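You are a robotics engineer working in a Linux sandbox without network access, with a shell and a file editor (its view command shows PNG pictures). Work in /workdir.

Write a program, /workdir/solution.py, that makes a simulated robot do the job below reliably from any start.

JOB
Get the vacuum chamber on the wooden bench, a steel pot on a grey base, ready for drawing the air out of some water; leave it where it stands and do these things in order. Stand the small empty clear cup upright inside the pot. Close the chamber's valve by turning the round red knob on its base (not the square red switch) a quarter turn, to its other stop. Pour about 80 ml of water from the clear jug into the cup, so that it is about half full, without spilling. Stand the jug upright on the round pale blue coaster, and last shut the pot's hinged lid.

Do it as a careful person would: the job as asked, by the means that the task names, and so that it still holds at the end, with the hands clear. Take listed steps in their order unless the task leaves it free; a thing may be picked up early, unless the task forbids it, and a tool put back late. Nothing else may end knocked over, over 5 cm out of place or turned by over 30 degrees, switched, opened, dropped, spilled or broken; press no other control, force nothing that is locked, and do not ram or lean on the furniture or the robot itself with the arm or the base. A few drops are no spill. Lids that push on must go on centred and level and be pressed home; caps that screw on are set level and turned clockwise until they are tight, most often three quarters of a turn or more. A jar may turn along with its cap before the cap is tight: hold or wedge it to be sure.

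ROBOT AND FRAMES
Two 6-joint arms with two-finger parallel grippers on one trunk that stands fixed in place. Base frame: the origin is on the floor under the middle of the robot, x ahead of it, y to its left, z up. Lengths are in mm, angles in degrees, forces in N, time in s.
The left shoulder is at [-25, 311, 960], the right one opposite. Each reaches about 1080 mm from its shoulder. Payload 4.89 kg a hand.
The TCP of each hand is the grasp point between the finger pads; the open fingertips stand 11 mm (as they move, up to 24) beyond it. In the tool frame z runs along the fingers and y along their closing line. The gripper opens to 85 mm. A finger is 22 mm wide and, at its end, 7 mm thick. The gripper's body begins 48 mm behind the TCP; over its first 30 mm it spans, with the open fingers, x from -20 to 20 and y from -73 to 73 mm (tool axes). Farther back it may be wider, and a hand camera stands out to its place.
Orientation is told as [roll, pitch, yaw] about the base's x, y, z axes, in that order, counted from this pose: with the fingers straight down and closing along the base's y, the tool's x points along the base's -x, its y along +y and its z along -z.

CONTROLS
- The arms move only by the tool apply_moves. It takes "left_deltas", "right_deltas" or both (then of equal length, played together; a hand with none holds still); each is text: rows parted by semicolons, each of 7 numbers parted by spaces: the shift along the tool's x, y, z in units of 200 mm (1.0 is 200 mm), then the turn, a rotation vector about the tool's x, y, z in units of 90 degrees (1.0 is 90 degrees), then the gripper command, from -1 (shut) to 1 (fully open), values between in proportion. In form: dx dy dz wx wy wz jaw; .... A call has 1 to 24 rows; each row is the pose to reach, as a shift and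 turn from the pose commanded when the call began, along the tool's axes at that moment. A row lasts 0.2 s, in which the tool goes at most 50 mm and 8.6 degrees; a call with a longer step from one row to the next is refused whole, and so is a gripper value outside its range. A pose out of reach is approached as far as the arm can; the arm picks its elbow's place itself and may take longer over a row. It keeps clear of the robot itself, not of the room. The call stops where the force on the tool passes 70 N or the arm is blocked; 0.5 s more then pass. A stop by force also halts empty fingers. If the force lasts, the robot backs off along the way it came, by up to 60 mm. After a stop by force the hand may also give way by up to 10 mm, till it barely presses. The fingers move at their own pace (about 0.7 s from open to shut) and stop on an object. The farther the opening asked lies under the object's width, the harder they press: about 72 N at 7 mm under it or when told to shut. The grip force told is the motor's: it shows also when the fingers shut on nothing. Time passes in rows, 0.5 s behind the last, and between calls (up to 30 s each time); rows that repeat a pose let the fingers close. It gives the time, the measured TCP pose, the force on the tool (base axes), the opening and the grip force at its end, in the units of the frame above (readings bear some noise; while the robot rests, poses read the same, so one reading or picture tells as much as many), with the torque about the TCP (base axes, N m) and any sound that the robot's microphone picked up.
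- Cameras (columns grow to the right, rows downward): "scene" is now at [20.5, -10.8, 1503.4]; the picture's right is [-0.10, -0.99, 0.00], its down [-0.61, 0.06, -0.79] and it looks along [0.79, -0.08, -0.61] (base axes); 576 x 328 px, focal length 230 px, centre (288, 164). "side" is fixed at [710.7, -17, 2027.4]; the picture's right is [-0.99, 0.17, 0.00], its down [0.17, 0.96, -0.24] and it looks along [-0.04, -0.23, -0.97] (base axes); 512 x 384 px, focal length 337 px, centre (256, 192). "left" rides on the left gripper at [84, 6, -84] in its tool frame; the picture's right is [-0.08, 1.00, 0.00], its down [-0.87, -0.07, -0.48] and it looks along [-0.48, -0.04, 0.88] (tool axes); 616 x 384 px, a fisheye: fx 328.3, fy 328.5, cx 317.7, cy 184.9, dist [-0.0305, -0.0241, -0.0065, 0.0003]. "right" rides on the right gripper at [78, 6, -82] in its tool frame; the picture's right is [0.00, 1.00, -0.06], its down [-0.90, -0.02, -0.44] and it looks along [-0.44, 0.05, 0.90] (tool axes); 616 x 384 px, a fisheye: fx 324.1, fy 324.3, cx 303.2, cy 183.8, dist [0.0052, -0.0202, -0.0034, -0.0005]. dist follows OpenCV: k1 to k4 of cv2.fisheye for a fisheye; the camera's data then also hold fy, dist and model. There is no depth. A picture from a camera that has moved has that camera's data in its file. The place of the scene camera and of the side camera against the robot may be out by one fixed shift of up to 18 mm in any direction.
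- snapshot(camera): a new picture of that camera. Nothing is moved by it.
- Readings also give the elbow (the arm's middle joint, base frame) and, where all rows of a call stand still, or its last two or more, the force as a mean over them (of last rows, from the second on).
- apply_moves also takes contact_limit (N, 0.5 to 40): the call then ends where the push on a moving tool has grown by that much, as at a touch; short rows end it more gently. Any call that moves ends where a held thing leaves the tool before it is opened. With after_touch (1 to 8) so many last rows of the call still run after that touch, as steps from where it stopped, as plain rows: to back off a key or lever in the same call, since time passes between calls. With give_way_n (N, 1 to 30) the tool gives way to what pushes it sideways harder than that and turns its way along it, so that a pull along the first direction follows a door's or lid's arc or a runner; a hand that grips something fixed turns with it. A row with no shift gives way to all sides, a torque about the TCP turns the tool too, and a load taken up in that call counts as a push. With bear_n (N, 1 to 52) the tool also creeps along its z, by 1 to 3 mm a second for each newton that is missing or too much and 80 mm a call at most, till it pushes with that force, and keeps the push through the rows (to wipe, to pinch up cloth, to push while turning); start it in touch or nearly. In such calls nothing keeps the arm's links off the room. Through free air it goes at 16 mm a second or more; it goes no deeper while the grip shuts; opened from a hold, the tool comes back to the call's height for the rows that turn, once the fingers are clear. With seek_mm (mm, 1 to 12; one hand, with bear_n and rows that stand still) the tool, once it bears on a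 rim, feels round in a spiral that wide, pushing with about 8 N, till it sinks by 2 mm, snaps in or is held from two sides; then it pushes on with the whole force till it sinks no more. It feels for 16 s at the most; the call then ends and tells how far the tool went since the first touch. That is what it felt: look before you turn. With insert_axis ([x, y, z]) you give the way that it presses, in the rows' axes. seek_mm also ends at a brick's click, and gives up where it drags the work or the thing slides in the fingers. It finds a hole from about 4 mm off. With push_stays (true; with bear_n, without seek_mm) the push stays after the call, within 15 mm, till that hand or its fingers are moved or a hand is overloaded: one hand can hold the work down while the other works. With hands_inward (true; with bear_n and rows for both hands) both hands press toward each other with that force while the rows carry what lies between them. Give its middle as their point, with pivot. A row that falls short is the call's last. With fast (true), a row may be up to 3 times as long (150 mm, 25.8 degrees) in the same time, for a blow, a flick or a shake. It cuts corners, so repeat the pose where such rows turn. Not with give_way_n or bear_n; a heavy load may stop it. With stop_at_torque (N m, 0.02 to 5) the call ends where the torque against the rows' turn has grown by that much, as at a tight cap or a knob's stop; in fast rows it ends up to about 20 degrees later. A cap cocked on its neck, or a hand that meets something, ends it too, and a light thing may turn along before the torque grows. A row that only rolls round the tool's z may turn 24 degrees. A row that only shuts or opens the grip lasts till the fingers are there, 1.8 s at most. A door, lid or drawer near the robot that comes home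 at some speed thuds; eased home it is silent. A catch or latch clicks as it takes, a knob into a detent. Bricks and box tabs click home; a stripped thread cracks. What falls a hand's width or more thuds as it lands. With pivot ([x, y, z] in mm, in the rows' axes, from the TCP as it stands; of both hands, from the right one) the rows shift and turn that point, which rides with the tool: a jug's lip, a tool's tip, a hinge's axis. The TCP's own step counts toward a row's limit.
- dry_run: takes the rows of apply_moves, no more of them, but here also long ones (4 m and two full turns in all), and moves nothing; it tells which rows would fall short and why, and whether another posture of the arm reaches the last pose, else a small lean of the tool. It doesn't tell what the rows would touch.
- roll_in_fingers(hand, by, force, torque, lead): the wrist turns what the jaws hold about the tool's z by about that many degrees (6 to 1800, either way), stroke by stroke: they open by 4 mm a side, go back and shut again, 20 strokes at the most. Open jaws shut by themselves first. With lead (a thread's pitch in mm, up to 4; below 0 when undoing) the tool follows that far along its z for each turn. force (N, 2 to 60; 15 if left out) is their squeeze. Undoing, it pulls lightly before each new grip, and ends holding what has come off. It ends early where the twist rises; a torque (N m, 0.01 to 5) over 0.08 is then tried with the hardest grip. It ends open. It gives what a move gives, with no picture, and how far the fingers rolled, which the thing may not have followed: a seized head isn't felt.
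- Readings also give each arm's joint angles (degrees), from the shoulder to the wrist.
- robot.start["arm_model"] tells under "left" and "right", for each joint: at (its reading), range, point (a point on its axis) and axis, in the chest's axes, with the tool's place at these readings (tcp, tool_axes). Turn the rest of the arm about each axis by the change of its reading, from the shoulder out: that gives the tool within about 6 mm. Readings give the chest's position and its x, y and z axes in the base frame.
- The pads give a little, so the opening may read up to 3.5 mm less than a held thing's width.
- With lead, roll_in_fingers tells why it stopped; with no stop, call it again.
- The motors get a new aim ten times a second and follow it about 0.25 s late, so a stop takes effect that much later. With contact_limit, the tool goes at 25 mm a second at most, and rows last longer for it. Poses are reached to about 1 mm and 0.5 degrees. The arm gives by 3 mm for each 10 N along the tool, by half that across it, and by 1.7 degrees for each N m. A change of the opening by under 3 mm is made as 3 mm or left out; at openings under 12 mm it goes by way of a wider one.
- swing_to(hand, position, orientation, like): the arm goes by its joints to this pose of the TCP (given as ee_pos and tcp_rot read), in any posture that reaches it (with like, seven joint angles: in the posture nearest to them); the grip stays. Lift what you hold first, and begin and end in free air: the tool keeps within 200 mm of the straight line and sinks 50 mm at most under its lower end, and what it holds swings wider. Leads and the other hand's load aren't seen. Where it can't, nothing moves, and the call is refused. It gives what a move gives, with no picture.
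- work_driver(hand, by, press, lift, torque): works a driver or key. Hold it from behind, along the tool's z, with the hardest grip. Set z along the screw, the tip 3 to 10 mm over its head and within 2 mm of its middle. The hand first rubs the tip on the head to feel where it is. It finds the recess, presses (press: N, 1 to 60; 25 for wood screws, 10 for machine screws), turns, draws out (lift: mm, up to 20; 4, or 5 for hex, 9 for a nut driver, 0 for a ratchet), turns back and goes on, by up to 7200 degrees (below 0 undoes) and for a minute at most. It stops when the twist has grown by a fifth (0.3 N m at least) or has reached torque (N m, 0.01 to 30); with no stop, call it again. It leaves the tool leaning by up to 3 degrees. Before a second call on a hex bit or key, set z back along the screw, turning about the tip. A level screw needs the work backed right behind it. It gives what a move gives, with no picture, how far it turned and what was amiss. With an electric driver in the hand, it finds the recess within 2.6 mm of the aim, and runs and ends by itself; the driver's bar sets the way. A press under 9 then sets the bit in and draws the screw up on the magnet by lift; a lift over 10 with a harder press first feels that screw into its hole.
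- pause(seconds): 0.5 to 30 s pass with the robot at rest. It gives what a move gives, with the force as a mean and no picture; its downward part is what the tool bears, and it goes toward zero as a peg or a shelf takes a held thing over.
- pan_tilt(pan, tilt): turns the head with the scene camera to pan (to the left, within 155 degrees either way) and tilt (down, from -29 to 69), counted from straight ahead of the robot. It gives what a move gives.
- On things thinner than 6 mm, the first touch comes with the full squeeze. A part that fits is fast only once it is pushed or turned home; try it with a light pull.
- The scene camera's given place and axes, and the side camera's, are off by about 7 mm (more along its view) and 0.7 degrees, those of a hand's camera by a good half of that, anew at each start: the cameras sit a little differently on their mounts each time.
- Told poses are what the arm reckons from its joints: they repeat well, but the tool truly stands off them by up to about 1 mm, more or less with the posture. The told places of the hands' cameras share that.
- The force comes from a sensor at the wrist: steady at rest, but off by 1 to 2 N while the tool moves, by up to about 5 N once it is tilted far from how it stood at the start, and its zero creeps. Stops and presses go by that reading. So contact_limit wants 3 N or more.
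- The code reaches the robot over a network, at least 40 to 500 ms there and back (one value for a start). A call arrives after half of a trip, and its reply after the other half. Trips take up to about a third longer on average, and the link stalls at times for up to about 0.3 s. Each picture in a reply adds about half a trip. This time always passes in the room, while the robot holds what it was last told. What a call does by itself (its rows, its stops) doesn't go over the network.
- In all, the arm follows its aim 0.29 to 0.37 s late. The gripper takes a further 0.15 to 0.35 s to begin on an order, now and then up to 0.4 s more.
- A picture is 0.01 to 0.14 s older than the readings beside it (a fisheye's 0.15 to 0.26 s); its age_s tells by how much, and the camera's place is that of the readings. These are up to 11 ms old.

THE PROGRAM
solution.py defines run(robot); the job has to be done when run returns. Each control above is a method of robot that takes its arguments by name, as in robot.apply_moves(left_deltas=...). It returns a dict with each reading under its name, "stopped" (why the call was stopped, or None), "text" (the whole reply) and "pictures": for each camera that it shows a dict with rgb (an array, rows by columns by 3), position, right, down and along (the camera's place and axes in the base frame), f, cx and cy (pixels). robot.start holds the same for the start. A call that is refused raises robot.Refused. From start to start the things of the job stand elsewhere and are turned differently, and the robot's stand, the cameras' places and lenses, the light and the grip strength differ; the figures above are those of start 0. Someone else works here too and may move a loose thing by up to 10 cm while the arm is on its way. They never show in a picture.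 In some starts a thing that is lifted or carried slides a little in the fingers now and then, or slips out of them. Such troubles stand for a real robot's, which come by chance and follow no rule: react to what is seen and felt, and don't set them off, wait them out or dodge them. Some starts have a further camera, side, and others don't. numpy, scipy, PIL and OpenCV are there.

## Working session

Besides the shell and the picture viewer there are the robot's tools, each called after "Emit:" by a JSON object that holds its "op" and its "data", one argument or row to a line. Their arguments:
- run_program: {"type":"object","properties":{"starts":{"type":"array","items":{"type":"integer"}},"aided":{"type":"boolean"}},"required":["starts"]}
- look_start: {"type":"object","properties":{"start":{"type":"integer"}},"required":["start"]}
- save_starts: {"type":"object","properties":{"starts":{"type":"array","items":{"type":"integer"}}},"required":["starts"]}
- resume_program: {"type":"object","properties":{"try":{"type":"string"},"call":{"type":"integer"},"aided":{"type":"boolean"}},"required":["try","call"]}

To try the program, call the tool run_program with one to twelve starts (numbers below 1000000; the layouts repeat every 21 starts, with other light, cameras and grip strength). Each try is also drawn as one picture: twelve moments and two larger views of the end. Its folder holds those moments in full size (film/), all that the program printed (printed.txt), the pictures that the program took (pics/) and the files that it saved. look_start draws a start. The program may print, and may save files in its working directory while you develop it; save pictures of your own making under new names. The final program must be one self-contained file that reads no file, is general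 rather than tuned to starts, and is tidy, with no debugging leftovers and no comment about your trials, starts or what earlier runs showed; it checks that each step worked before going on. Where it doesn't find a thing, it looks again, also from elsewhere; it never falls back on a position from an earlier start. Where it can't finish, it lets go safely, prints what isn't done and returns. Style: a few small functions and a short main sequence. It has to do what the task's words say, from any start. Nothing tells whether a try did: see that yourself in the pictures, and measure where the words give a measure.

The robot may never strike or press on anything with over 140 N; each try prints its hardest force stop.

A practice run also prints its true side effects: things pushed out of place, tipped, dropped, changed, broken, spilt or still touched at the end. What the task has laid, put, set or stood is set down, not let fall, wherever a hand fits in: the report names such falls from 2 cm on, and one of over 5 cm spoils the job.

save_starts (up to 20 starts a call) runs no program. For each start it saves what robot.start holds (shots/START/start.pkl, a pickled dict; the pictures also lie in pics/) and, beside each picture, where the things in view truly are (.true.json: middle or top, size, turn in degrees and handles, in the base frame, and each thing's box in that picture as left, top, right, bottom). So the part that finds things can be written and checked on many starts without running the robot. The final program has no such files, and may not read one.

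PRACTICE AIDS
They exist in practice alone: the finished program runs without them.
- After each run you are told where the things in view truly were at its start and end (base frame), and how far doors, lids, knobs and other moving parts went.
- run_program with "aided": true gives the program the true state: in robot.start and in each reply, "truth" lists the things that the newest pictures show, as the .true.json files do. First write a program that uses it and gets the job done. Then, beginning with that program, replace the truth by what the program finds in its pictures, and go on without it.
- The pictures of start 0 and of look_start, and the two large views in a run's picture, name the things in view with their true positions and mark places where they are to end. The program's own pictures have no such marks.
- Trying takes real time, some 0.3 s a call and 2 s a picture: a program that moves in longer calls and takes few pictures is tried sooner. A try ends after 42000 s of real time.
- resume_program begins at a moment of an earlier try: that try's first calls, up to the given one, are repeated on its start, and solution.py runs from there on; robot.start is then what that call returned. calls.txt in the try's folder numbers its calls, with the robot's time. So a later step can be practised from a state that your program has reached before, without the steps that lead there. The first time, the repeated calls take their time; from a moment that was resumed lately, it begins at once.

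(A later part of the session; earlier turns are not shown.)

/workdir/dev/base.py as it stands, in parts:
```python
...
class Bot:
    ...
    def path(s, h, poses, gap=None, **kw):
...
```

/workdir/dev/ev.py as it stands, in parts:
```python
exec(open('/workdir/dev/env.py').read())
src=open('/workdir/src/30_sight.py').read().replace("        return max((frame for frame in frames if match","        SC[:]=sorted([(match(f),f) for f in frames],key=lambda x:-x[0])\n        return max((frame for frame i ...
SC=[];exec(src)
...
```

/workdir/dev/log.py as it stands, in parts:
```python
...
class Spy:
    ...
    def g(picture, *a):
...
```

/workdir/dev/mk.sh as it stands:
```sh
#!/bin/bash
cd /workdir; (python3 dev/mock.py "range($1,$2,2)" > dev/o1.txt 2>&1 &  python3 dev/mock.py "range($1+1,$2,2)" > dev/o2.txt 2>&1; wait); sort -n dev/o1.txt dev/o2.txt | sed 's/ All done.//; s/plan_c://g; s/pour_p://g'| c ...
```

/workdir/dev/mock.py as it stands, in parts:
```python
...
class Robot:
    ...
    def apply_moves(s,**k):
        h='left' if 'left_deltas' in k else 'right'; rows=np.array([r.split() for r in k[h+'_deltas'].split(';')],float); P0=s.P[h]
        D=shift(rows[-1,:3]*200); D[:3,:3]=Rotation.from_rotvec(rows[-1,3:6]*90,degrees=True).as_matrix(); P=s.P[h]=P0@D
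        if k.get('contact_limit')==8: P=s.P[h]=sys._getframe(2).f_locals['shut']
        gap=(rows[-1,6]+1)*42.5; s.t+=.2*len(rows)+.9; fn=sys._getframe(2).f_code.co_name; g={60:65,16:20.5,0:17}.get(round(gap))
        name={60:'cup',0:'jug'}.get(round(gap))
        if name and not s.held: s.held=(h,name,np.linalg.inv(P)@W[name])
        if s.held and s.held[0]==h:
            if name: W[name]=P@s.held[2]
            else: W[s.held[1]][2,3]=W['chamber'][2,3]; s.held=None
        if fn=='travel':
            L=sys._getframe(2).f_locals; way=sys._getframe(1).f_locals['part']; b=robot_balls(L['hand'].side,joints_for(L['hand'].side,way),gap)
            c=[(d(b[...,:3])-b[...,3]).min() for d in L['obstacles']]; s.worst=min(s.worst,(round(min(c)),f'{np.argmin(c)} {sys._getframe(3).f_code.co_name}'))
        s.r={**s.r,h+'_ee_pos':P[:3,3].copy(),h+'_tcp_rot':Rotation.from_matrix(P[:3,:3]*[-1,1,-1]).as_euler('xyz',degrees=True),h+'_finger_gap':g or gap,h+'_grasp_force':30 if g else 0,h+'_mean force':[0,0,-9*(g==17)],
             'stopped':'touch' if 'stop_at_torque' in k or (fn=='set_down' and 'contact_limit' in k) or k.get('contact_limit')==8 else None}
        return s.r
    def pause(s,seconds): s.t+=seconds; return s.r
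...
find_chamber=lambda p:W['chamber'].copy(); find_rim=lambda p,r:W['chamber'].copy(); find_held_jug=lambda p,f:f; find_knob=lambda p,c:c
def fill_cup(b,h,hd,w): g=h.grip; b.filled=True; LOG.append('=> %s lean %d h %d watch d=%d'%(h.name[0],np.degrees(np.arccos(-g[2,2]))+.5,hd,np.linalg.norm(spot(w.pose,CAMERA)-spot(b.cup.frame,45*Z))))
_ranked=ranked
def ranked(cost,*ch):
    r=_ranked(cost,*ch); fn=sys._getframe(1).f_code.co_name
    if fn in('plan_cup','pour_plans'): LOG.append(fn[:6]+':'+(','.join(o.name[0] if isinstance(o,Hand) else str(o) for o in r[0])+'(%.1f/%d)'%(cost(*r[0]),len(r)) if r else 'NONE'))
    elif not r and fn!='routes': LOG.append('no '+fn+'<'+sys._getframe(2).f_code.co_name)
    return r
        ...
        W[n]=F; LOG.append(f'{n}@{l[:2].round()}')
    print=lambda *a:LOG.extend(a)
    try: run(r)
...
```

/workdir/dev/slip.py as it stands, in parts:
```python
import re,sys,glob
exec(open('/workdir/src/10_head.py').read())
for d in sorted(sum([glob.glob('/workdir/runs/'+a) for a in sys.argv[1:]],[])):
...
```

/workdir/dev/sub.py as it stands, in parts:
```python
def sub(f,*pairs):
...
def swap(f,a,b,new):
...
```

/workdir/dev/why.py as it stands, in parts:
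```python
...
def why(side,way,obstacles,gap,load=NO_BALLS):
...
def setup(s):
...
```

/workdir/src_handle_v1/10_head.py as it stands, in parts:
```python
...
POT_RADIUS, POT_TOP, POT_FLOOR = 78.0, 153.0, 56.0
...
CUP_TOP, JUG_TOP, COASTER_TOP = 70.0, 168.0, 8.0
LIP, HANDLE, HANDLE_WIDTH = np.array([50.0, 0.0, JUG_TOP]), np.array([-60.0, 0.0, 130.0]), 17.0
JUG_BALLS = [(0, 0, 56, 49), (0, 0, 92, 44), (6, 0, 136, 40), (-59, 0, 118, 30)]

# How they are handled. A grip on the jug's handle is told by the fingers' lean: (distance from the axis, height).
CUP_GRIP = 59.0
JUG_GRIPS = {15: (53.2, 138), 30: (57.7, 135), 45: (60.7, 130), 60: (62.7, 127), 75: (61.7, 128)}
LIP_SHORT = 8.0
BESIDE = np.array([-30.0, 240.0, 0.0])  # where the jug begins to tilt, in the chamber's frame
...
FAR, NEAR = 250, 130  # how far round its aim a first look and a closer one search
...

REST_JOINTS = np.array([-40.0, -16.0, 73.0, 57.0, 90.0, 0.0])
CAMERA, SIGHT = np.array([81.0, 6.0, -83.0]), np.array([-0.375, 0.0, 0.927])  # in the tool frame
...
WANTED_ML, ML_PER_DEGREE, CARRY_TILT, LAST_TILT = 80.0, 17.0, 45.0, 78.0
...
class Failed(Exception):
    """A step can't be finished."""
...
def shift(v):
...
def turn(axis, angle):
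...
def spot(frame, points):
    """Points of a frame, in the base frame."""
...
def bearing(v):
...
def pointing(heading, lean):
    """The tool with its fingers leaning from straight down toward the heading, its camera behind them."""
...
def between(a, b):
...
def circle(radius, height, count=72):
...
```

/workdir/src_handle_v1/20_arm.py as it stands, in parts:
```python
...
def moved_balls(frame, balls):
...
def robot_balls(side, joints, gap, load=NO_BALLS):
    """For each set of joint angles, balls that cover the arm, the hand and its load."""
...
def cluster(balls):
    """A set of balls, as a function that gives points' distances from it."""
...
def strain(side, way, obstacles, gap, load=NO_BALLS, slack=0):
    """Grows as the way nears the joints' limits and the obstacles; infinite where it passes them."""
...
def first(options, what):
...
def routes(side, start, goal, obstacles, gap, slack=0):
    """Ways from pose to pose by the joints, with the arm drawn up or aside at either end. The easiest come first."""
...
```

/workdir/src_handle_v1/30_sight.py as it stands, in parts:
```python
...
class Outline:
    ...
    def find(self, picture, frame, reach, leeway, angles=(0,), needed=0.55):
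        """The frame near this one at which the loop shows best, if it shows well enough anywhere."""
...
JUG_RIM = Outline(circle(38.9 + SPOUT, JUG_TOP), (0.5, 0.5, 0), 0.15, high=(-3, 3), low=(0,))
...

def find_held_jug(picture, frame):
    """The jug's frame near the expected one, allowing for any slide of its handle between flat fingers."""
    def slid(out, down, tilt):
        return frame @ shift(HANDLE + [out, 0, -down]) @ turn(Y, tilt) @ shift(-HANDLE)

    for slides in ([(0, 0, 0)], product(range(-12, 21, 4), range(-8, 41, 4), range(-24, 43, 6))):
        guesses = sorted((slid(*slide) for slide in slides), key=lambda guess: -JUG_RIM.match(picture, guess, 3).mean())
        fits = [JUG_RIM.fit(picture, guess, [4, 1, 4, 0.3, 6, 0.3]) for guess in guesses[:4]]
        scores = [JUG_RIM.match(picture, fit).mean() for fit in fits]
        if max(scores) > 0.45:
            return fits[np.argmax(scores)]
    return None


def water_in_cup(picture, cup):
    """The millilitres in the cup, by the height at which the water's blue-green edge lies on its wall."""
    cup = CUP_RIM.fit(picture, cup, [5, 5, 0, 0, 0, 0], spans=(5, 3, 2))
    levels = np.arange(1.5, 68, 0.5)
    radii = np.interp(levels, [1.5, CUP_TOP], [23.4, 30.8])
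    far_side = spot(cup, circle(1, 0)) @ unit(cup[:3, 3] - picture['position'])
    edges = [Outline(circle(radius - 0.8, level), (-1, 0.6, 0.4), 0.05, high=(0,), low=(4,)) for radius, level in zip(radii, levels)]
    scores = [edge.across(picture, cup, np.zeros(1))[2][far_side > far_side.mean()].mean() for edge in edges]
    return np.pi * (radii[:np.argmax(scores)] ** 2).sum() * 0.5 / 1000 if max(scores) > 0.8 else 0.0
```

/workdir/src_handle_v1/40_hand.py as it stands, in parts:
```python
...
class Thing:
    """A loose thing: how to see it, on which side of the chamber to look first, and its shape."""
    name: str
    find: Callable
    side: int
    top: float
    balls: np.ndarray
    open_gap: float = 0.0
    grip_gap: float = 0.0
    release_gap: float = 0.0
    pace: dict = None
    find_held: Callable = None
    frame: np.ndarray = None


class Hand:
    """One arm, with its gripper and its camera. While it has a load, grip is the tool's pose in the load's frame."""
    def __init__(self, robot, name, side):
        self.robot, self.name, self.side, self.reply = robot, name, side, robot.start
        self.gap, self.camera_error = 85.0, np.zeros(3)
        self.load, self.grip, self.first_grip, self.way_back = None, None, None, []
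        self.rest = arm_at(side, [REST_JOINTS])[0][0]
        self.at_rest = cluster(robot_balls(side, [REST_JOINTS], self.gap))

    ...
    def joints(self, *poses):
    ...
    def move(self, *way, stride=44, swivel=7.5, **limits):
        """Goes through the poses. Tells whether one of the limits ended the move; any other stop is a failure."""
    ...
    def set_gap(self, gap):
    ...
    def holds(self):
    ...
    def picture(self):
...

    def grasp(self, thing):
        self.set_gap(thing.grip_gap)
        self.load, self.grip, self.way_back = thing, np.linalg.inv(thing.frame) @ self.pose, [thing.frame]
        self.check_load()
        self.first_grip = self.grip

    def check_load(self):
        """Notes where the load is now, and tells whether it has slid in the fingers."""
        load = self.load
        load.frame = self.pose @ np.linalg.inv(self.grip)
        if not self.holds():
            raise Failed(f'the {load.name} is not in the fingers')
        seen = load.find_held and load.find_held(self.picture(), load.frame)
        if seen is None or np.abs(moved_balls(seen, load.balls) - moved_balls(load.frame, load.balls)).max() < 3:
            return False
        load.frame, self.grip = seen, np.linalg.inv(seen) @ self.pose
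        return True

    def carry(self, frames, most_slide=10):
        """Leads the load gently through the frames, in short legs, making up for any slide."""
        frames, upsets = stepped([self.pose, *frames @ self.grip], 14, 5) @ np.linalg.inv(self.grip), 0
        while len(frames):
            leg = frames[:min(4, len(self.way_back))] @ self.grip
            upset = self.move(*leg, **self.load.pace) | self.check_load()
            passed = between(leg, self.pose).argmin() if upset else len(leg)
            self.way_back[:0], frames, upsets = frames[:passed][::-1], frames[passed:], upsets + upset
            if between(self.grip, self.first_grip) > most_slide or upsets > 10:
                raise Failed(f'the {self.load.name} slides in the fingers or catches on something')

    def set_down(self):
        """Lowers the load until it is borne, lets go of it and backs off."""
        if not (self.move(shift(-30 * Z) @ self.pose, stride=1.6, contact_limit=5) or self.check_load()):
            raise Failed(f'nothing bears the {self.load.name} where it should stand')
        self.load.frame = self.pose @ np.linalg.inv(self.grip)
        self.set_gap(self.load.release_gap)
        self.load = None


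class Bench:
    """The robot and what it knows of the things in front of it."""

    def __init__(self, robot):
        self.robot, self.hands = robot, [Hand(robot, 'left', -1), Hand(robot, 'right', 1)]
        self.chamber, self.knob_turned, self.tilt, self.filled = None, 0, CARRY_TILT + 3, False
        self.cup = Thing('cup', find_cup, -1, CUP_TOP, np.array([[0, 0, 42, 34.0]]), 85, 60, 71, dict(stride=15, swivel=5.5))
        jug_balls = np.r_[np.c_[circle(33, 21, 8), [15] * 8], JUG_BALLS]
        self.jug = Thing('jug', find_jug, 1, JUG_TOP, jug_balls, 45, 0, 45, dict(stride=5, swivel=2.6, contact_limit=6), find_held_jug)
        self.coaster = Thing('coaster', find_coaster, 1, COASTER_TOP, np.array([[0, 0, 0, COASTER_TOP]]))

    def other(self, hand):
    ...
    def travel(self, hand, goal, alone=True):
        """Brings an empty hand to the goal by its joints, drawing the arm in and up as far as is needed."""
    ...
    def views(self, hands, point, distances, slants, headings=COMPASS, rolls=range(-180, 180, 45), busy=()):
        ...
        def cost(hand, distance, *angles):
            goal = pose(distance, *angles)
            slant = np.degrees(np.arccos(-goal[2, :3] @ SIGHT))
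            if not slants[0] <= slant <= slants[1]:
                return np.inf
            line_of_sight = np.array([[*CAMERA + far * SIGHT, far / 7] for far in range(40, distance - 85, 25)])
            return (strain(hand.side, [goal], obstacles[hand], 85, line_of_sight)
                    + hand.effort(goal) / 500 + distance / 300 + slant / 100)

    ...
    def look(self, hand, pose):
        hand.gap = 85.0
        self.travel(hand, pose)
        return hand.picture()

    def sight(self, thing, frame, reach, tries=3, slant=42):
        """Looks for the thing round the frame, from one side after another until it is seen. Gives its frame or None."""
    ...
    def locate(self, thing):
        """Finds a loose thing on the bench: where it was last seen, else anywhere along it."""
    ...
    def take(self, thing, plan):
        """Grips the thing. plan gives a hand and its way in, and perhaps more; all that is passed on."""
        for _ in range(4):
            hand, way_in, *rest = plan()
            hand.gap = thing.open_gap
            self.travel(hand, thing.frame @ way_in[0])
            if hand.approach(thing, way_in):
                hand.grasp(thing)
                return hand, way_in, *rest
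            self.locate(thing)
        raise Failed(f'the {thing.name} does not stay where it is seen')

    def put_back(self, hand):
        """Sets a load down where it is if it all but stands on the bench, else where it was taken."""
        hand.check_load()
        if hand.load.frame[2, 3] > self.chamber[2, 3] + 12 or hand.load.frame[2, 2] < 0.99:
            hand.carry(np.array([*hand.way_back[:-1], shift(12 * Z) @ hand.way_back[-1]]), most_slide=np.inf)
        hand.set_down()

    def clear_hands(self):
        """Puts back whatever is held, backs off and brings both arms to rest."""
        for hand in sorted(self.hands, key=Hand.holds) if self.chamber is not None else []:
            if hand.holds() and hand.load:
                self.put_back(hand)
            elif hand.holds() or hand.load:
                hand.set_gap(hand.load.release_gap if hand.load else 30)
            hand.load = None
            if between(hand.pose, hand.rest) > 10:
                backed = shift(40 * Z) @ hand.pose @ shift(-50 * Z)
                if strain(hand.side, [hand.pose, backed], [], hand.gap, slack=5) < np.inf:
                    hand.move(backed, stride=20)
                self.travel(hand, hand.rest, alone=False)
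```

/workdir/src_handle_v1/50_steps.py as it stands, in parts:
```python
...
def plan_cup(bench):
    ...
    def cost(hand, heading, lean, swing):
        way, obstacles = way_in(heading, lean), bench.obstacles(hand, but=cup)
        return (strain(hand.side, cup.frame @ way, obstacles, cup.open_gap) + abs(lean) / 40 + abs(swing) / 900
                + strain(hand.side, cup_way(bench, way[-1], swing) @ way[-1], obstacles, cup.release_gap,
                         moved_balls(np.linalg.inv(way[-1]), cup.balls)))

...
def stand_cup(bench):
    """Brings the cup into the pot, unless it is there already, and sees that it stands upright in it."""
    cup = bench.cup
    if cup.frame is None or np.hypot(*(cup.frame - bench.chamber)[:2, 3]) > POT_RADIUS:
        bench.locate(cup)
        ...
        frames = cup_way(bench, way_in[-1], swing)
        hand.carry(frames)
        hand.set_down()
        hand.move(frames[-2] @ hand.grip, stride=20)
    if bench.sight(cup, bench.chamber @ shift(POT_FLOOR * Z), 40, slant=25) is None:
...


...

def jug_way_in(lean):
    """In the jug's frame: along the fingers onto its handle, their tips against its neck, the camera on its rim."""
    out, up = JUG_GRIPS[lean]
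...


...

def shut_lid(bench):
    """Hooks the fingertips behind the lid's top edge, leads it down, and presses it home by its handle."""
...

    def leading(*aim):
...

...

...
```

Emit:
{"op": "run_program", "data": {
  "starts": [18,16,4],
  "aided": true
}}

```text
start 18: the program ran to its end; ended at 91 s after 58 calls; force stops 0; side effects: none; picture: runs/017_start18/film.png
truly, at the start (base frame, mm): mixing cup middle [639.0, -362.0, 842.0], turned 1.0 degrees; vacuum chamber pot top [762.0, 60.0, 862.0], turned -91.0 degrees; vacuum chamber vent valve dial middle [641.0, -6.0, 831.0], turned to 90.0 degrees (shut 0.0, open 90.0); water jug middle [687.0, 431.0, 890.0], turned -125.0 degrees; resin coaster middle [657.0, 225.0, 810.0], turned 101.0 degrees; vacuum chamber lid middle [852.0, 58.0, 1056.0], turned to 89.0 degrees (shut 0.0, open 95.0)
truly, at the end (base frame, mm): mixing cup middle [639.0, -362.0, 842.0], turned 1.0 degrees; vacuum chamber pot top [762.0, 60.0, 862.0], turned -91.0 degrees; vacuum chamber vent valve dial middle [641.0, -6.0, 831.0], turned to 90.0 degrees (shut 0.0, open 90.0); water jug middle [695.0, 425.0, 890.0], turned -126.0 degrees; resin coaster middle [657.0, 225.0, 810.0], turned 101.0 degrees; vacuum chamber lid middle [852.0, 58.0, 1056.0], turned to 89.0 degrees (shut 0.0, open 95.0); switch opener lever middle [968.0, 425.0, 1022.0], turned to 60.0 degrees (shut 60.0, open 0.0); electric screwdriver middle [763.0, 767.0, 815.0], turned -11.0 degrees; switch opener middle [977.0, 427.0, 873.0], turned -80.0 degrees; vacuum chamber pump switch middle [643.0, 132.0, 827.0], turned to -0.0 degrees (shut 0.0, open 44.0); rechargeable battery middle [986.0, 639.0, 817.0], turned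 -91.0 degrees; keyboard switch middle [934.0, 229.0, 819.0], turned -92.0 degrees; rechargeable battery middle [989.0, 675.0, 817.0], turned -92.0 degrees; battery tray middle [987.0, 675.0, 816.0], turned -91.0 degrees; keyboard switch middle [929.0, 194.0, 819.0], turned -101.0 degrees; switch tray middle [931.0, 194.0, 816.0], turned -93.0 degrees
truly, parts that move: vacuum chamber vent valve dial turns from 0 (shut) to 90 (open) degrees: 90 at the start, 90 to 90 on the way, 90 at the end; vacuum chamber lid turns from 0 (shut) to 95 (open) degrees: 89 at the start, 89 to 89 on the way, 89 at the end; switch opener lever turns from 60 (shut) to 0 (open) degrees: 60 at the start, 60 to 60 on the way, 60 at the end; vacuum chamber pump switch turns from 0 (shut) to 44 (open) degrees: -0 at the start, -0 to -0 on the way, -0 at the end

 0 False 1 in 0 c[-33  19  15] F[-5  0  0] g85.1; yaw 0.0 shut 0 c[-32  19  15] F[-3  0 -1] g83.5; yaw 0.0 
 1.5 False 1 in 0 c[-33  20  15] F[-4  0  1] g85.1; yaw 0.0 shut 0 c[-33  19  16] F[-3  1  0] g83.2; yaw 1.0 
 -1.5 False 1 in 0 c[-33  18  15] F[-3 -4  0] g85.1; yaw -1.0 shut 0 c[-32  20  15] F[-3 -2  2] g83.2; yaw -1.0 
 3 False 1 in 0 c[-33  21  18] F[-3  3 -1] g85.1; yaw 2.0 shut 0 c[-31  19  18] F[-4  2  0] g82.8; yaw 3.0 
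 -3 False 2 in 0 c[-33  18  17] F[-2 -3 -2] g85.1; yaw -4.0 shut 0 c[-32  19  18] F[-2 -4 -3] g82.4; yaw -4.0 
 3 pinch 0 c[-32  19  42] F[-3  3 -1] g73.3; False 0 in 0 c[-33  20  16] F[-5  0  1] g85.1; yaw 0.0 shut 0 c[-33  19  16] F[-4  2 -1] g83.2; yaw 0.0 
 -3 pinch 0 c[-32  19  43] F[-2 -3  0] g72.7; False 1 in 0 c[-32  19  17] F[-4  0  0] g85.1; yaw 0.0 shut 0 c[-31  19  17] F[-4  0  0] g83.5; yaw 0.0

start 16: the program ran to its end; ended at 114 s after 58 calls; force stops 0; side effects: none; picture: runs/017_start16/film.png
truly, at the start (base frame, mm): mixing cup middle [516.0, -378.0, 835.0], turned -97.0 degrees; vacuum chamber pot top [597.0, 63.0, 856.0], turned -89.0 degrees; vacuum chamber vent valve dial middle [478.0, -8.0, 825.0], turned to 90.0 degrees (shut 0.0, open 90.0); water jug middle [496.0, 424.0, 884.0], turned 13.0 degrees; resin coaster middle [487.0, 242.0, 804.0], turned -106.0 degrees; vacuum chamber lid middle [691.0, 65.0, 1049.0], turned to 92.3 degrees (shut 0.0, open 95.0)
truly, at the end (base frame, mm): mixing cup middle [516.0, -378.0, 835.0], turned -97.0 degrees; vacuum chamber pot top [597.0, 63.0, 856.0], turned -89.0 degrees; vacuum chamber vent valve dial middle [478.0, -8.0, 825.0], turned to 90.0 degrees (shut 0.0, open 90.0); water jug middle [497.0, 413.0, 884.0], turned 13.0 degrees; resin coaster middle [487.0, 242.0, 804.0], turned -106.0 degrees; vacuum chamber lid middle [691.0, 65.0, 1049.0], turned to 92.3 degrees (shut 0.0, open 95.0); switch opener lever middle [774.0, 454.0, 1016.0], turned to 60.0 degrees (shut 60.0, open 0.0); switch opener middle [781.0, 459.0, 867.0], turned -57.0 degrees; vacuum chamber pump switch middle [474.0, 129.0, 821.0], turned to -0.0 degrees (shut 0.0, open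 44.0); keyboard switch middle [763.0, 267.0, 812.0], turned -75.0 degrees; rechargeable battery middle [792.0, 652.0, 811.0], turned -88.0 degrees; rechargeable battery middle [793.0, 687.0, 811.0], turned -89.0 degrees; battery tray middle [791.0, 688.0, 810.0], turned -89.0 degrees; keyboard switch middle [769.0, 232.0, 812.0], turned -80.0 degrees; rechargeable battery middle [790.0, 725.0, 811.0], turned -89.0 degrees; keyboard switch middle [772.0, 197.0, 812.0], turned -89.0 degrees
truly, parts that move: vacuum chamber vent valve dial turns from 0 (shut) to 90 (open) degrees: 90 at the start, 90 to 90 on the way, 90 at the end; vacuum chamber lid turns from 0 (shut) to 95 (open) degrees: 92.3 at the start, 92.3 to 92.3 on the way, 92.3 at the end; switch opener lever turns from 60 (shut) to 0 (open) degrees: 60 at the start, 60 to 60 on the way, 60 at the end; vacuum chamber pump switch turns from 0 (shut) to 44 (open) degrees: -0 at the start, -0 to -0 on the way, -0 at the end

 0 False 1 in 0 c[-32 -19  15] F[1 2 1] g85.3; yaw 0.0 shut 0 c[-32 -19  16] F[1 1 0] g83.5; yaw -1.0 
 1.5 False 1 in 0 c[-33 -21  15] F[1 2 0] g85.3; yaw 0.0 shut 0 c[-33 -19  16] F[ 1  1 -1] g83.2; yaw 0.0 
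 -1.5 False 1 in 0 c[-32 -18  16] F[2 3 0] g85.3; yaw 0.0 shut 0 c[-33 -20  16] F[2 1 1] g83.2; yaw 1.0 
 3 False 1 in 0 c[-32 -21  17] F[2 1 0] g85.3; yaw -2.0 shut 0 c[-32 -20  18] F[2 1 0] g83.2; yaw -2.0 
 -3 False 1 in 0 c[-32 -18  17] F[2 3 0] g85.3; yaw 2.0 shut 0 c[-32 -19  17] F[1 2 0] g83.2; yaw 2.0 
 3 pinch 0 c[-32 -19  43] F[2 1 0] g72.8; False 1 in 0 c[-32 -20  16] F[0 1 1] g85.3; yaw 0.0 shut 0 c[-32 -19  16] F[2 1 0] g83.5; yaw 0.0 
 -3 pinch 0 c[-33 -19  43] F[1 3 0] g72.5; False 1 in 0 c[-32 -20  17] F[1 2 0] g85.3; yaw 0.0 shut 0 c[-32 -19  18] F[ 2  1 -1] g83.2; yaw 0.0

start 4: the program ran to its end; ended at 86 s after 58 calls; force stops 0; side effects: none; picture: runs/017_start4/film.png
truly, at the start (base frame, mm): mixing cup middle [404.0, -437.0, 841.0], turned 96.0 degrees; vacuum chamber pot top [531.0, -77.0, 862.0], turned -93.0 degrees; vacuum chamber vent valve dial middle [407.0, -138.0, 831.0], turned to 90.0 degrees (shut 0.0, open 90.0); water jug middle [555.0, 371.0, 890.0], turned -143.0 degrees; resin coaster middle [522.0, 159.0, 810.0], turned -99.0 degrees; vacuum chamber lid middle [630.0, -83.0, 1055.0], turned to 95.0 degrees (shut 0.0, open 95.0)
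truly, at the end (base frame, mm): mixing cup middle [404.0, -437.0, 841.0], turned 96.0 degrees; vacuum chamber pot top [531.0, -77.0, 862.0], turned -93.0 degrees; vacuum chamber vent valve dial middle [407.0, -138.0, 831.0], turned to 90.0 degrees (shut 0.0, open 90.0); water jug middle [562.0, 361.0, 890.0], turned -143.0 degrees; resin coaster middle [522.0, 159.0, 810.0], turned -99.0 degrees; vacuum chamber lid middle [630.0, -83.0, 1055.0], turned to 95.0 degrees (shut 0.0, open 95.0); electric screwdriver middle [558.0, 630.0, 815.0], turned -13.0 degrees; switch opener lever middle [727.0, 272.0, 1022.0], turned to 60.0 degrees (shut 60.0, open 0.0); rechargeable battery middle [758.0, 544.0, 817.0], turned -74.0 degrees; switch opener middle [735.0, 270.0, 873.0], turned -109.0 degrees; rechargeable battery middle [750.0, 579.0, 817.0], turned -75.0 degrees; battery tray middle [748.0, 579.0, 816.0], turned -74.0 degrees; rechargeable battery middle [737.0, 614.0, 817.0], turned -75.0 degrees; lubing brush middle [885.0, 408.0, 885.0], turned -93.0 degrees; brush pot middle [885.0, 408.0, 834.0], turned -93.0 degrees; switch stem middle [875.0, 541.0, 812.0], turned -93.0 degrees
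truly, parts that move: vacuum chamber vent valve dial turns from 0 (shut) to 90 (open) degrees: 90 at the start, 90 to 90 on the way, 90 at the end; vacuum chamber lid turns from 0 (shut) to 95 (open) degrees: 95 at the start, 95 to 95 on the way, 95 at the end; switch opener lever turns from 60 (shut) to 0 (open) degrees: 60 at the start, 60 to 60 on the way, 60 at the end

 0 False 1 in 0 c[-33  19  15] F[ 2 -1  0] g85.1; yaw 0.0 shut 0 c[-33  19  15] F[ 2 -2 -1] g83.2; yaw 0.0 
 1.5 False 1 in 0 c[-33  20  16] F[ 2  0 -1] g85.1; yaw 1.0 shut 0 c[-33  19  17] F[ 2 -1 -1] g83.2; yaw 2.0 
 -1.5 False 1 in 0 c[-33  18  15] F[ 2 -1 -1] g85.1; yaw 0.0 shut 0 c[-33  19  16] F[ 2 -1  0] g83.2; yaw 0.0 
 3 False 0 in 0 c[-32  21  18] F[ 1  0 -2] g85.1; yaw 2.0 shut 0 c[-32  19  19] F[ 3  0 -1] g83.2; yaw 2.0 
 -3 False 1 in 0 c[-33  18  16] F[ 2 -2 -1] g85.1; yaw -3.0 shut 0 c[-33  19  17] F[ 1 -1 -2] g82.8; yaw -3.0 
 3 pinch 0 c[-32  19  42] F[ 3 -2 -3] g73.3; False 1 in 0 c[-32  19  16] F[ 2 -1 -1] g85.1; yaw 0.0 shut 0 c[-32  20  17] F[ 2 -1 -2] g83.2; yaw 0.0 
 -3 pinch 0 c[-32  20  42] F[ 4 -1 -1] g73.3; False 0 in 0 c[-32  19  16] F[ 1 -1 -1] g85.1; yaw -1.0 shut 0 c[-33  19  16] F[ 2 -1  0] g83.2; yaw -1.0
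```

```bash
cd /workdir && python - <<'EOF'
import sys; sys.path.insert(0,'dev')
from sub import *
sub('src/10_head.py',
("LIP, HANDLE, HANDLE_WIDTH = np.array([50.0, 0.0, JUG_TOP]), np.array([-60.0, 0.0, 130.0]), 17.0\nJUG_BALLS = [(0, 0, 56, 49), (0, 0, 92, 44), (6, 0, 136, 40), (-59, 0, 118, 30)]",
 "LIP = np.array([50.0, 0.0, JUG_TOP])\nJUG_BALLS = [(0, 0, 56, 49), (0, 0, 92, 44), (6, 0, 136, 40), (-59, 0, 118, 30), (-56, 0, 72, 22)]"),
("# How they are handled. A grip on the jug's handle is told by the fingers' lean: (distance from the axis, height).\nCUP_GRIP = 59.0\nJUG_GRIPS = {15: (53.2, 138), 30: (57.7, 135), 45: (60.7, 130), 60: (62.7, 127), 75: (61.7, 128)}",
 "# How they are handled. A grip on the jug is told by its x and z, and the fingers' heading and lean. The full jug\n# would twist in a pinch on its handle, so it is lifted by its body, with one finger through the handle's loop.\nCUP_GRIP = 59.0\nBODY_GRIPS = [(0, 117.5, heading, 70) for heading in (90, -90)]\nHANDLE_GRIPS = [(-72, 130, 0, lean) for lean in (0, 20, 40, 60)]"))
swap('src/30_sight.py','def find_held_jug','def water_in_cup','''def find_held_jug(picture, frame):
    return JUG_RIM.find(picture, frame, 0, [2, 4, 4, 3, 3, 0], needed=0.45)


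''')
swap('src/40_hand.py','    def grasp(self, thing):','class Bench:','''    def grasp(self, thing):
        self.set_gap(thing.grip_gap)
        self.load, self.grip, self.way_back = thing, np.linalg.inv(thing.frame) @ self.pose, [thing.frame]
        if not self.holds():
            raise Failed(f'the fingers missed the {thing.name}')

    def check_load(self):
        """Makes sure that the load is still held, and notes how it lies in the fingers now."""
        load = self.load
        load.frame = self.pose @ np.linalg.inv(self.grip)
        if not self.holds():
            raise Failed(f'the {load.name} has left the fingers')
        seen = load.find_held and load.find_held(self.picture(), load.frame)
        if seen is not None and np.abs(moved_balls(seen, load.balls) - moved_balls(load.frame, load.balls)).max() > 4:
            load.frame, self.grip = seen, np.linalg.inv(seen) @ self.pose

    def carry(self, frames):
        """Leads the load gently through the frames, and notes the way back."""
        caught = self.move(*frames @ self.grip, **self.load.pace)
        self.way_back[:0] = frames[:between(frames @ self.grip, self.pose).argmin() + 1][::-1]
        self.check_load()
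        if caught:
            raise Failed(f'the {self.load.name} caught on something')

    def set_down(self):
        """Lowers the load until it is borne, and lets go of it."""
        if not self.move(shift(-34 * Z) @ self.pose, stride=1.6, contact_limit=self.load.weight + 5):
            raise Failed(f'nothing bears the {self.load.name} where it should stand')
        self.release()

    def release(self):
        load, self.load = self.load, None
        load.frame = self.pose @ np.linalg.inv(self.grip)
        self.set_gap(load.release_gap)
        if load.way_out:
            self.move(*[shift(-down * Z) @ self.pose @ shift(-back * Z) for down, back in load.way_out], stride=4)


''')
sub('src/40_hand.py',
("    open_gap: float = 0.0\n    grip_gap: float = 0.0\n    release_gap: float = 0.0\n    pace: dict = None\n","    weight: float = 0.0\n    grip_gap: float = 0.0\n    release_gap: float = OPEN\n    way_out: tuple = ()\n    pace: dict = None\n"),
('how to see it, on which side of the chamber to look first, and its shape."""','how to see it, on which side of the chamber to look first, its shape, and how to handle it."""'),
("self.gap, self.camera_error = 85.0,","self.gap, self.camera_error = OPEN,"),
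("self.load, self.grip, self.first_grip, self.way_back = None, None, None, []","self.load, self.grip, self.way_back = None, None, []"),
("np.array([[0, 0, 42, 34.0]]), 85, 60, 71, dict(stride=15, swivel=5.5))","np.array([[0, 0, 42, 34.0]]),\n                         grip_gap=60, release_gap=71, pace=dict(stride=15, swivel=5.5))"),
("        jug_balls = np.r_[np.c_[circle(33, 21, 8), [15] * 8], JUG_BALLS]\n",""),
("jug_balls, 45, 0, 45, dict(stride=5, swivel=2.6, contact_limit=6), find_held_jug)","np.r_[np.c_[circle(33, 21, 8), [15] * 8], JUG_BALLS], weight=8,\n                         way_out=((3, 0), (3, 60)), pace=dict(stride=5, swivel=2.6, contact_limit=18),\n                         find_held=find_held_jug)"),
("obstacles[hand], 85, line_of_sight","obstacles[hand], OPEN, line_of_sight"),
("        hand.gap = 85.0\n","        hand.gap = OPEN\n"),
("hand.gap = thing.open_gap","hand.gap = OPEN"))
swap('src/40_hand.py','    def put_back(self, hand):',"            if between(hand.pose, hand.rest) > 10:\n                backed",'''    def put_back(self, hand):
        """Sets a load down where it is if it all but stands on the bench, else where it was taken."""
        if (hand.pose @ np.linalg.inv(hand.grip))[2, 3] > self.chamber[2, 3] + 14:
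            hand.carry(np.array([*hand.way_back[:-1], shift(14 * Z) @ hand.way_back[-1]]))
        hand.set_down()

    def clear_hands(self):
        """Puts back whatever is held, backs off and brings both arms to rest."""
        for hand in sorted(self.hands, key=Hand.holds) if self.chamber is not None else []:
            if hand.load and hand.holds():
                self.put_back(hand)
            elif hand.load:
                hand.release()
            elif hand.holds():
                hand.set_gap(30)
''')
sub('src/50_steps.py',("obstacles, cup.open_gap)","obstacles, OPEN)"),("        hand.carry(frames)\n        hand.set_down()\n        hand.move(frames[-2]","        hand.carry(frames[1:])\n        hand.set_down()\n        hand.move(frames[-2]"))
swap('src/50_steps.py','def jug_way_in(lean):','def shut_lid','''def jug_way_in(x, z, heading, lean):
    """In the jug's frame: from a look at its rim, along the fingers to the grip."""
    aim = pointing(heading, lean) @ turn(Z, 180)
    view = shift(JUG_TOP * Z) @ aim @ shift(-CAMERA - 190 * SIGHT)
    return np.array([view] + [shift([x, 0, z]) @ aim @ shift(-back * Z) for back in (85, 45, 1)])


def jug_strain(bench, hand, way_in, frames):
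    """The strain of gripping the jug where the frames begin, and of carrying it through them."""
    obstacles, load = bench.obstacles(hand, but=bench.jug), moved_balls(np.linalg.inv(way_in[-1]), bench.jug.balls)
    gripping = strain(hand.side, frames[0] @ way_in, obstacles, OPEN)
    if gripping == np.inf:
        return gripping
    length = between(frames[1:] @ way_in[1], frames[:-1] @ way_in[1]).sum()
    return gripping + strain(hand.side, frames @ way_in[-1], obstacles, OPEN, load) + length / 1500


def tilted_jug(bench, heading, tilt):
    """The jug with its lip over the cup, as low as the pot's rim allows."""
    frame = bench.cup.frame @ turn(Z, heading) @ shift(-LIP_SHORT * X)
    to_rim = POT_RADIUS + (frame - bench.chamber)[:3, 3] @ frame[:3, 0]
    height = POT_TOP - POT_FLOOR + 26 + to_rim / np.tan(np.radians(tilt))
    return frame @ shift(height * Z) @ turn(Y, tilt) @ shift(-LIP)


def low_way(stand, goal, angle):
    """The jug's frames from its stand to the goal's place, while it turns by the angle."""
    return np.array([shift((goal - stand)[:3, 3] * part) @ stand @ turn(Z, angle * part) for part in np.linspace(0, 1, 13)])


def jug_way(bench, stand, heading):
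    """The jug's frames from a stand to the pot: low and upright to the chamber's side, then tilted and over it."""
    ready, stand_here = tilted_jug(bench, heading, CARRY_TILT), np.linalg.inv(bench.chamber) @ stand
    beside = bench.chamber @ shift(BESIDE * [1, np.sign(stand_here[1, 3]), 1])
    low = shift(30 * Z) @ low_way(stand, beside, (heading - bearing(stand_here[:, 0]) + 180) % 360 - 180)
    aside = (spot(low[-1], 85 * Z) - spot(ready, 85 * Z)) * [1, 1, 0]
    return np.array([stand, shift(14 * Z) @ stand, *low, shift(aside + 40 * Z) @ ready, shift(40 * Z) @ ready, ready])


def ways_to_coaster(bench, hand, way_in, heading):
    """The jug's frames from the pot to the coaster. The easiest ways come first."""
    def frames(facing):
        return jug_way(bench, bench.coaster.frame @ shift(COASTER_TOP * Z) @ turn(Z, facing), heading)

    options = ranked(lambda facing: jug_strain(bench, hand, way_in, frames(facing)), range(0, 360, 10))
    return [frames(facing)[::-1] for facing, in options]


def pour_plans(bench, stand):
    """Each plan is a hand, its way in, the spout's heading, and the other hand's view of the cup."""
    def frames(heading):
        return np.r_[jug_way(bench, stand, heading), [tilted_jug(bench, heading, tilt) for tilt in (55, 66, LAST_TILT)]]

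    def cost(hand, grip, heading):
        return jug_strain(bench, hand, jug_way_in(*grip), frames(heading))

    for hand, grip, heading in ranked(cost, bench.hands, BODY_GRIPS, range(-110, 111, 10)):
        way_in, watcher = jug_way_in(*grip), bench.other(hand)
        busy = cluster(robot_balls(hand.side, hand.joints(*frames(heading)[-4:] @ way_in[-1]), OPEN,
                                   moved_balls(np.linalg.inv(way_in[-1]), bench.jug.balls)) + [0, 0, 0, 8])
        if ways_to_coaster(bench, hand, way_in, heading):
            views = bench.views([watcher], spot(bench.cup.frame, 45 * Z), [260, 320, 400], (24, 38), busy=[busy])
            for _, view in views[:8]:
                if list(routes(watcher.side, watcher.rest, view, [*bench.obstacles(watcher, bench.jug), busy], OPEN)):
                    yield hand, way_in, heading, view


def coaster_plans(bench, stand):
    """Each plan is a hand, its way in and the jug's frames from the stand onto the coaster."""
    def frames(angle):
        way = low_way(stand, bench.coaster.frame @ shift(COASTER_TOP * Z), angle)
        return np.array([stand, *shift(28 * Z) @ way, shift(14 * Z) @ way[-1], way[-1]])

    def cost(hand, grip, angle):
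        return sum(jug_strain(bench, hand, jug_way_in(*grip), frames(angle)[::order]) for order in (1, -1))

    for hand, grip, angle in ranked(cost, bench.hands, BODY_GRIPS, range(-120, 121, 10)):
        yield hand, jug_way_in(*grip), frames(angle)


def swivel_plans(bench, later_plans):
    """Plans that slide the jug round by its handle, on the spot or toward the chamber, to make later plans possible."""
    def cost(hand, grip):
        return sum(jug_strain(bench, hand, jug_way_in(*grip), frames[::order]) for order in (1, -1))

    jug = bench.jug.frame
    nearer = low_way(jug, bench.chamber @ shift(BESIDE), 0)[[5, 10]]
    goals = [jug] + [goal for goal in nearer if between(goal, bench.coaster.frame) > 105]
    for leeway, goal, angle in product((12, 5), goals, sorted(range(-180, 181, 10), key=abs)):
        frames = low_way(jug, goal, angle)
        options = ranked(cost, bench.hands, HANDLE_GRIPS)
        if options and all(any(later_plans(bench, frames[-1] @ turn(Z, error))) for error in (-leeway, leeway)):
            yield from ((hand, jug_way_in(*grip), frames) for hand, grip in options)


def take_jug(bench, plans):
    """Grips the jug's body for the best of the plans, after turning it to hand if there is none. Gives that plan."""
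    jug = bench.jug
    if not any(plans(bench, jug.frame)):
        hand, _, frames = bench.take(jug, lambda: first(swivel_plans(bench, plans), 'turn the jug to hand'))
        hand.move(*jug.frame @ np.linalg.inv(frames[0]) @ frames @ hand.grip, **jug.pace)
        hand.release()
        bench.locate(jug)
    return bench.take(jug, lambda: first(plans(bench, jug.frame), 'lift the jug'))


def fill_cup(bench, hand, heading, watcher):
    """Tips the jug a little farther each time, and reads the level in the cup once the water is calm again."""
    while (missing := WANTED_ML - water_in_cup(watcher.picture(), bench.cup.frame)) > 6:
        hand.check_load()
        bench.tilt += min(3, missing / ML_PER_DEGREE)
        if bench.tilt > LAST_TILT + 10:
            raise Failed(f'{missing:.0f} ml are still missing with the jug tipped all the way')
        for tilt, seconds in [(bench.tilt, 2.5), (bench.tilt - 6, 1.5)]:
            hand.move(tilted_jug(bench, heading, tilt) @ hand.grip, swivel=1.5)
            bench.robot.pause(seconds=seconds)
    bench.filled = True


def pour_water(bench):
    """Fills the cup half, and brings the jug to the coaster in the same grip."""
    if bench.filled:
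        return
    for thing in (bench.coaster, bench.jug):
        bench.locate(thing)
    hand, way_in, heading, view = take_jug(bench, pour_plans)
    there = jug_way(bench, bench.jug.frame, heading)
    back = first(ways_to_coaster(bench, hand, way_in, heading), 'reach the coaster')
    hand.carry(there[1:-3])
    hand.carry(there[-3:])
    watcher = bench.other(hand)
    watcher.gap = OPEN
    bench.travel(watcher, view, alone=False)
    fill_cup(bench, hand, heading, watcher)
    hand.move(there[-1] @ hand.grip, swivel=3)
    bench.travel(watcher, watcher.rest, alone=False)
    hand.carry(back[1:-1])
    hand.set_down()


def stand_jug(bench):
    """Sees that the jug stands on the coaster, and sets it there if it doesn't."""
    for _ in range(3):
        bench.locate(bench.jug)
        goal = bench.coaster.frame @ shift(COASTER_TOP * Z)
        if between(bench.jug.frame, goal) < 14 and bench.jug.frame[2, 3] > goal[2, 3] - 4:
            return
        bench.sight(bench.coaster, bench.coaster.frame, NEAR)
        hand, _, frames = take_jug(bench, coaster_plans)
        hand.carry(frames[1:-1])
        hand.set_down()
    raise Failed('the jug does not stay on the coaster')


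''')
sub('src/10_head.py',("REST_JOINTS =","OPEN = 85.0\nREST_JOINTS ="))
sub('dev/mock.py',("g={60:65,16:20.5,0:17}","g={60:65,16:20.5,0:17}"),("LOG.append('=> %s lean %d h %d watch d=%d'%(h.name[0],np.degrees(np.arccos(-g[2,2]))+.5,hd,","LOG.append('=> %s%s h %d turned %d watch d=%d'%(h.name[0],'+-'[int(g[1,2]<0)],hd,bearing((np.linalg.inv(J0)@h.way_back[-1])[:,0]),"),
("    print=lambda *a:LOG.extend(a)","    print=lambda *a:LOG.extend(a); J0=W['jug'].copy()"),
("if fn in('plan_cup','pour_plans'): LOG.append","if fn=='pour_plans' and sys._getframe(2).f_code.co_name=='first': LOG.append"),
("elif not r and fn!='routes'","elif not r and fn not in('routes','pour_plans','swivel_plans')"))
EOF
time dev/mk.sh 0 21
```

```text
0 t 269 cpu 60 (36, '8 look') pour_water: no way to turn the jug to hand Not done: pour water, stand jug, shut lid
1 t 272 cpu 53 (55, '8 look') pour_water: no way to turn the jug to hand Not done: pour water, stand jug, shut lid
2 t 345 cpu 25 (27, '14 pour_water') r,(0, 117.5, 90, 70),-90(2.6/5) => r+ h -90 turned -39 watch d=319
3 t 361 cpu 29 (26, '14 pour_water') l,(0, 117.5, -90, 70),0(3.3/1) => l- h 0 turned -119 watch d=259
4 t 387 cpu 39 (0, '12 travel') l,(0, 117.5, -90, 70),100(3.6/2) => l- h 100 turned 80 watch d=319
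5 t 355 cpu 37 (8, '10 pour_water') no ways_to_coaster<pour_plans r,(0, 117.5, 90, 70),-70(3.1/3) => r+ h -70 turned -19 watch d=259
6 t 253 cpu 83 (27, '12 look') no views<sight no views<pour_plans pour_water: no way to turn the jug to hand Not done: pour water, stand jug, shut lid
7 t 373 cpu 27 (10, '6 take') no views<pour_plans r,(0, 117.5, 90, 70),-90(2.5/4) => r+ h -100 turned 0 watch d=319
8 t 237 cpu 40 (25, '6 look') pour_water: no way to turn the jug to hand Not done: pour water, stand jug, shut lid
9 t 310 cpu 20 (28, '12 travel') r,(0, 117.5, 90, 70),-90(3.1/4) => r+ h -90 turned 0 watch d=319
10 t 365 cpu 28 (27, '14 pour_water') l,(0, 117.5, -90, 70),0(2.9/1) => l- h 0 turned -70 watch d=259
11 t 394 cpu 40 (6, '12 look') l,(0, 117.5, -90, 70),80(3.3/2) => l- h 80 turned -99 watch d=319
12 t 267 cpu 84 (38, '6 look') no views<pour_plans pour_water: no way to turn the jug to hand Not done: pour water, stand jug, shut lid
13 t 363 cpu 24 (16, '12 travel') r,(0, 117.5, 90, 70),-90(2.9/4) => r+ h -90 turned 39 watch d=319
14 t 240 cpu 61 (23, '1 close_valve') pour_water: no way to turn the jug to hand Not done: pour water, stand jug, shut lid
15 t 360 cpu 31 (18, '12 pour_water') l,(0, 117.5, -90, 70),10(3.5/3) => l- h 10 turned -79 watch d=259
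16 t 285 cpu 20 (29, '12 look') l,(0, 117.5, 90, 70),-110(4.1/1) => l+ h -110 turned 0 watch d=319
17 t 239 cpu 77 (30, '0 close_valve') pour_water: no way to turn the jug to hand Not done: pour water, stand jug, shut lid
18 t 336 cpu 20 (20, '12 pour_water') l,(0, 117.5, -90, 70),0(3.2/1) => l- h 0 turned 0 watch d=259
19 t 269 cpu 71 (40, '6 look') no views<pour_plans pour_water: no way to turn the jug to hand Not done: pour water, stand jug, shut lid
20 t 358 cpu 27 (21, '12 pour_water') l,(0, 117.5, -90, 70),0(2.7/1) => l- h 0 turned 50 watch d=259
real	8m8.051s
user	14m52.420s
sys	0m0.266s
```

```bash
cd /workdir && cat > dev/f4.py <<'EOF'
exec(open('/workdir/dev/why.py').read())
def rng(v): return f'{v[0]}..{v[-1]}({len(v)})' if v else '-'
for s in eval(sys.argv[1]):
    b=setup(s); print(s,'pot',b.chamber[:2,3].round(),round(bearing(b.chamber[:,0])),'coaster',(np.linalg.inv(b.chamber)@b.coaster.frame)[:2,3].round(),'jug',(np.linalg.inv(b.chamber)@b.jug.frame)[:2,3].round())
    for hand in b.hands:
      O=b.obstacles(hand,b.jug)
      for g in BODY_GRIPS:
        w=jug_way_in(*g); load=moved_balls(np.linalg.inv(w[-1]),b.jug.balls)
        at=lambda F,a: shift(F[:3,3])@turn(Z,bearing(b.chamber[:,0])+a-g[2])
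        G=[a for a in range(-180,180,10) if strain(hand.side,at(b.jug.frame,a)@w,O,85)<np.inf]
        if not G: continue
        C=[a for a in range(-180,180,10) if strain(hand.side,at(b.coaster.frame,a)@shift(8*Z)@w,O,85)<np.inf]
        B=[a for a in range(-180,180,10) if strain(hand.side,[at(b.chamber@shift(BESIDE),a)@shift(30*Z)@w[-1]],O,85,load)<np.inf]
        hs=[h for h in range(-110,111,10) if strain(hand.side,np.array([tilted_jug(b,h,t) for t in (45,60,78)])@w[-1],O,85,load)<np.inf]
        V=[]
        for h in hs[::2]:
            busy=cluster(robot_balls(hand.side, hand.joints(*np.array([tilted_jug(b,h,t) for t in (45,55,66,78)]) @ w[-1]), OPEN,load) + [0, 0, 0, 8])
            if b.views([b.other(hand)], spot(b.cup.frame, 45 * Z), [260, 320, 400], (24, 38), busy=[busy]): V.append(h+g[2])
        print(f"   {hand.name[0]}{'+-'[g[2]<0]} fingers: grip {rng(G)} beside {rng(B)} coaster {rng(C)} pour {rng([h+g[2] for h in hs])} view {rng(V)}",flush=True)
EOF
python dev/f4.py "[0,6,8,12]" > dev/o1.txt & python dev/f4.py "[1,14,17,19]" > dev/o2.txt; wait; cat dev/o1.txt dev/o2.txt
```

```text
0 pot [ 780. -223.] -1 coaster [-101.  172.] jug [-11. 358.]
   l+ fingers: grip -100..30(11) beside -110..30(12) coaster -110..20(11) pour -20..0(3) view -20..0(2)
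   l- fingers: grip -100..30(11) beside -110..30(12) coaster -110..20(11) pour -70..0(8) view -70..-10(4)
   r+ fingers: grip -20..50(5) beside -30..100(10) coaster -20..70(7) pour -20..100(10) view 90..90(1)
   r- fingers: grip -20..50(5) beside -30..100(10) coaster -20..70(7) pour -20..20(5) view -20..20(3)
6 pot [719. 419.] 52 coaster [-96. 172.] jug [-40. 306.]
   l+ fingers: grip -100..-80(3) beside -110..100(10) coaster -110..0(5) pour -20..60(4) view -
   l- fingers: grip -100..-80(3) beside -110..100(10) coaster -110..0(5) pour -70..0(8) view -
   r+ fingers: grip 30..30(1) beside 30..40(2) coaster -20..70(7) pour - view -
   r- fingers: grip 30..30(1) beside 30..40(2) coaster -20..70(7) pour - view -
8 pot [427.  16.] 6 coaster [-82. 200.] jug [ 20. 336.]
   l+ fingers: grip -90..-60(4) beside -110..100(7) coaster -110..-90(3) pour -20..80(6) view -20..70(3)
   l- fingers: grip -90..-60(4) beside -110..100(7) coaster -110..-90(3) pour -70..0(8) view -70..-10(4)
   r+ fingers: grip 30..30(1) beside 10..30(3) coaster 30..70(2) pour -10..100(10) view -10..90(5)
   r- fingers: grip 30..30(1) beside 10..30(3) coaster 30..70(2) pour -80..20(6) view -80..10(3)
12 pot [808. 149.] 43 coaster [-42. 209.] jug [-63. 442.]
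   l+ fingers: grip -100..100(5) beside -110..80(11) coaster -100..-10(8) pour - view -
   l- fingers: grip -100..100(5) beside -110..80(11) coaster -100..-10(8) pour -80..-10(8) view -80..-80(1)
   r+ fingers: grip 40..90(6) beside -50..80(11) coaster -50..60(9) pour -20..20(5) view -20..-20(1)
   r- fingers: grip 40..90(6) beside -50..80(11) coaster -50..60(9) pour -40..20(7) view -40..20(4)
1 pot [ 743. -194.] 2 coaster [-102.  223.] jug [-59. 491.]
   l+ fingers: grip -100..40(12) beside -110..30(12) coaster -110..20(11) pour -20..-10(2) view -20..-20(1)
   l- fingers: grip -100..40(12) beside -110..30(12) coaster -110..20(11) pour -70..10(9) view -70..10(5)
   r+ fingers: grip -10..70(6) beside -30..100(9) coaster -20..80(7) pour -20..100(10) view -20..90(2)
   r- fingers: grip -10..70(6) beside -30..100(9) coaster -20..80(7) pour -80..20(6) view -10..10(2)
14 pot [373.   2.] 2 coaster [-109.  235.] jug [ 27. 400.]
   l+ fingers: grip -90..-50(5) beside -110..100(6) coaster -110..90(5) pour 40..80(5) view 40..80(3)
   l- fingers: grip -90..-50(5) beside -110..100(6) coaster -110..90(5) pour -70..0(8) view -70..-10(4)
17 pot [384.  30.] 2 coaster [-100.  214.] jug [-63. 441.]
   l+ fingers: grip -100..-50(6) beside -110..100(7) coaster -110..80(4) pour 40..80(5) view 40..60(2)
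   l- fingers: grip -100..-50(6) beside -110..100(7) coaster -110..80(4) pour -60..0(7) view -60..0(4)
19 pot [792. -19.] 2 coaster [-106.  236.] jug [ 23. 394.]
   l+ fingers: grip -90..50(11) beside -110..40(13) coaster -110..30(12) pour -20..0(3) view -20..0(2)
   l- fingers: grip -90..50(11) beside -110..40(13) coaster -110..30(12) pour -60..20(9) view -60..20(4)
```

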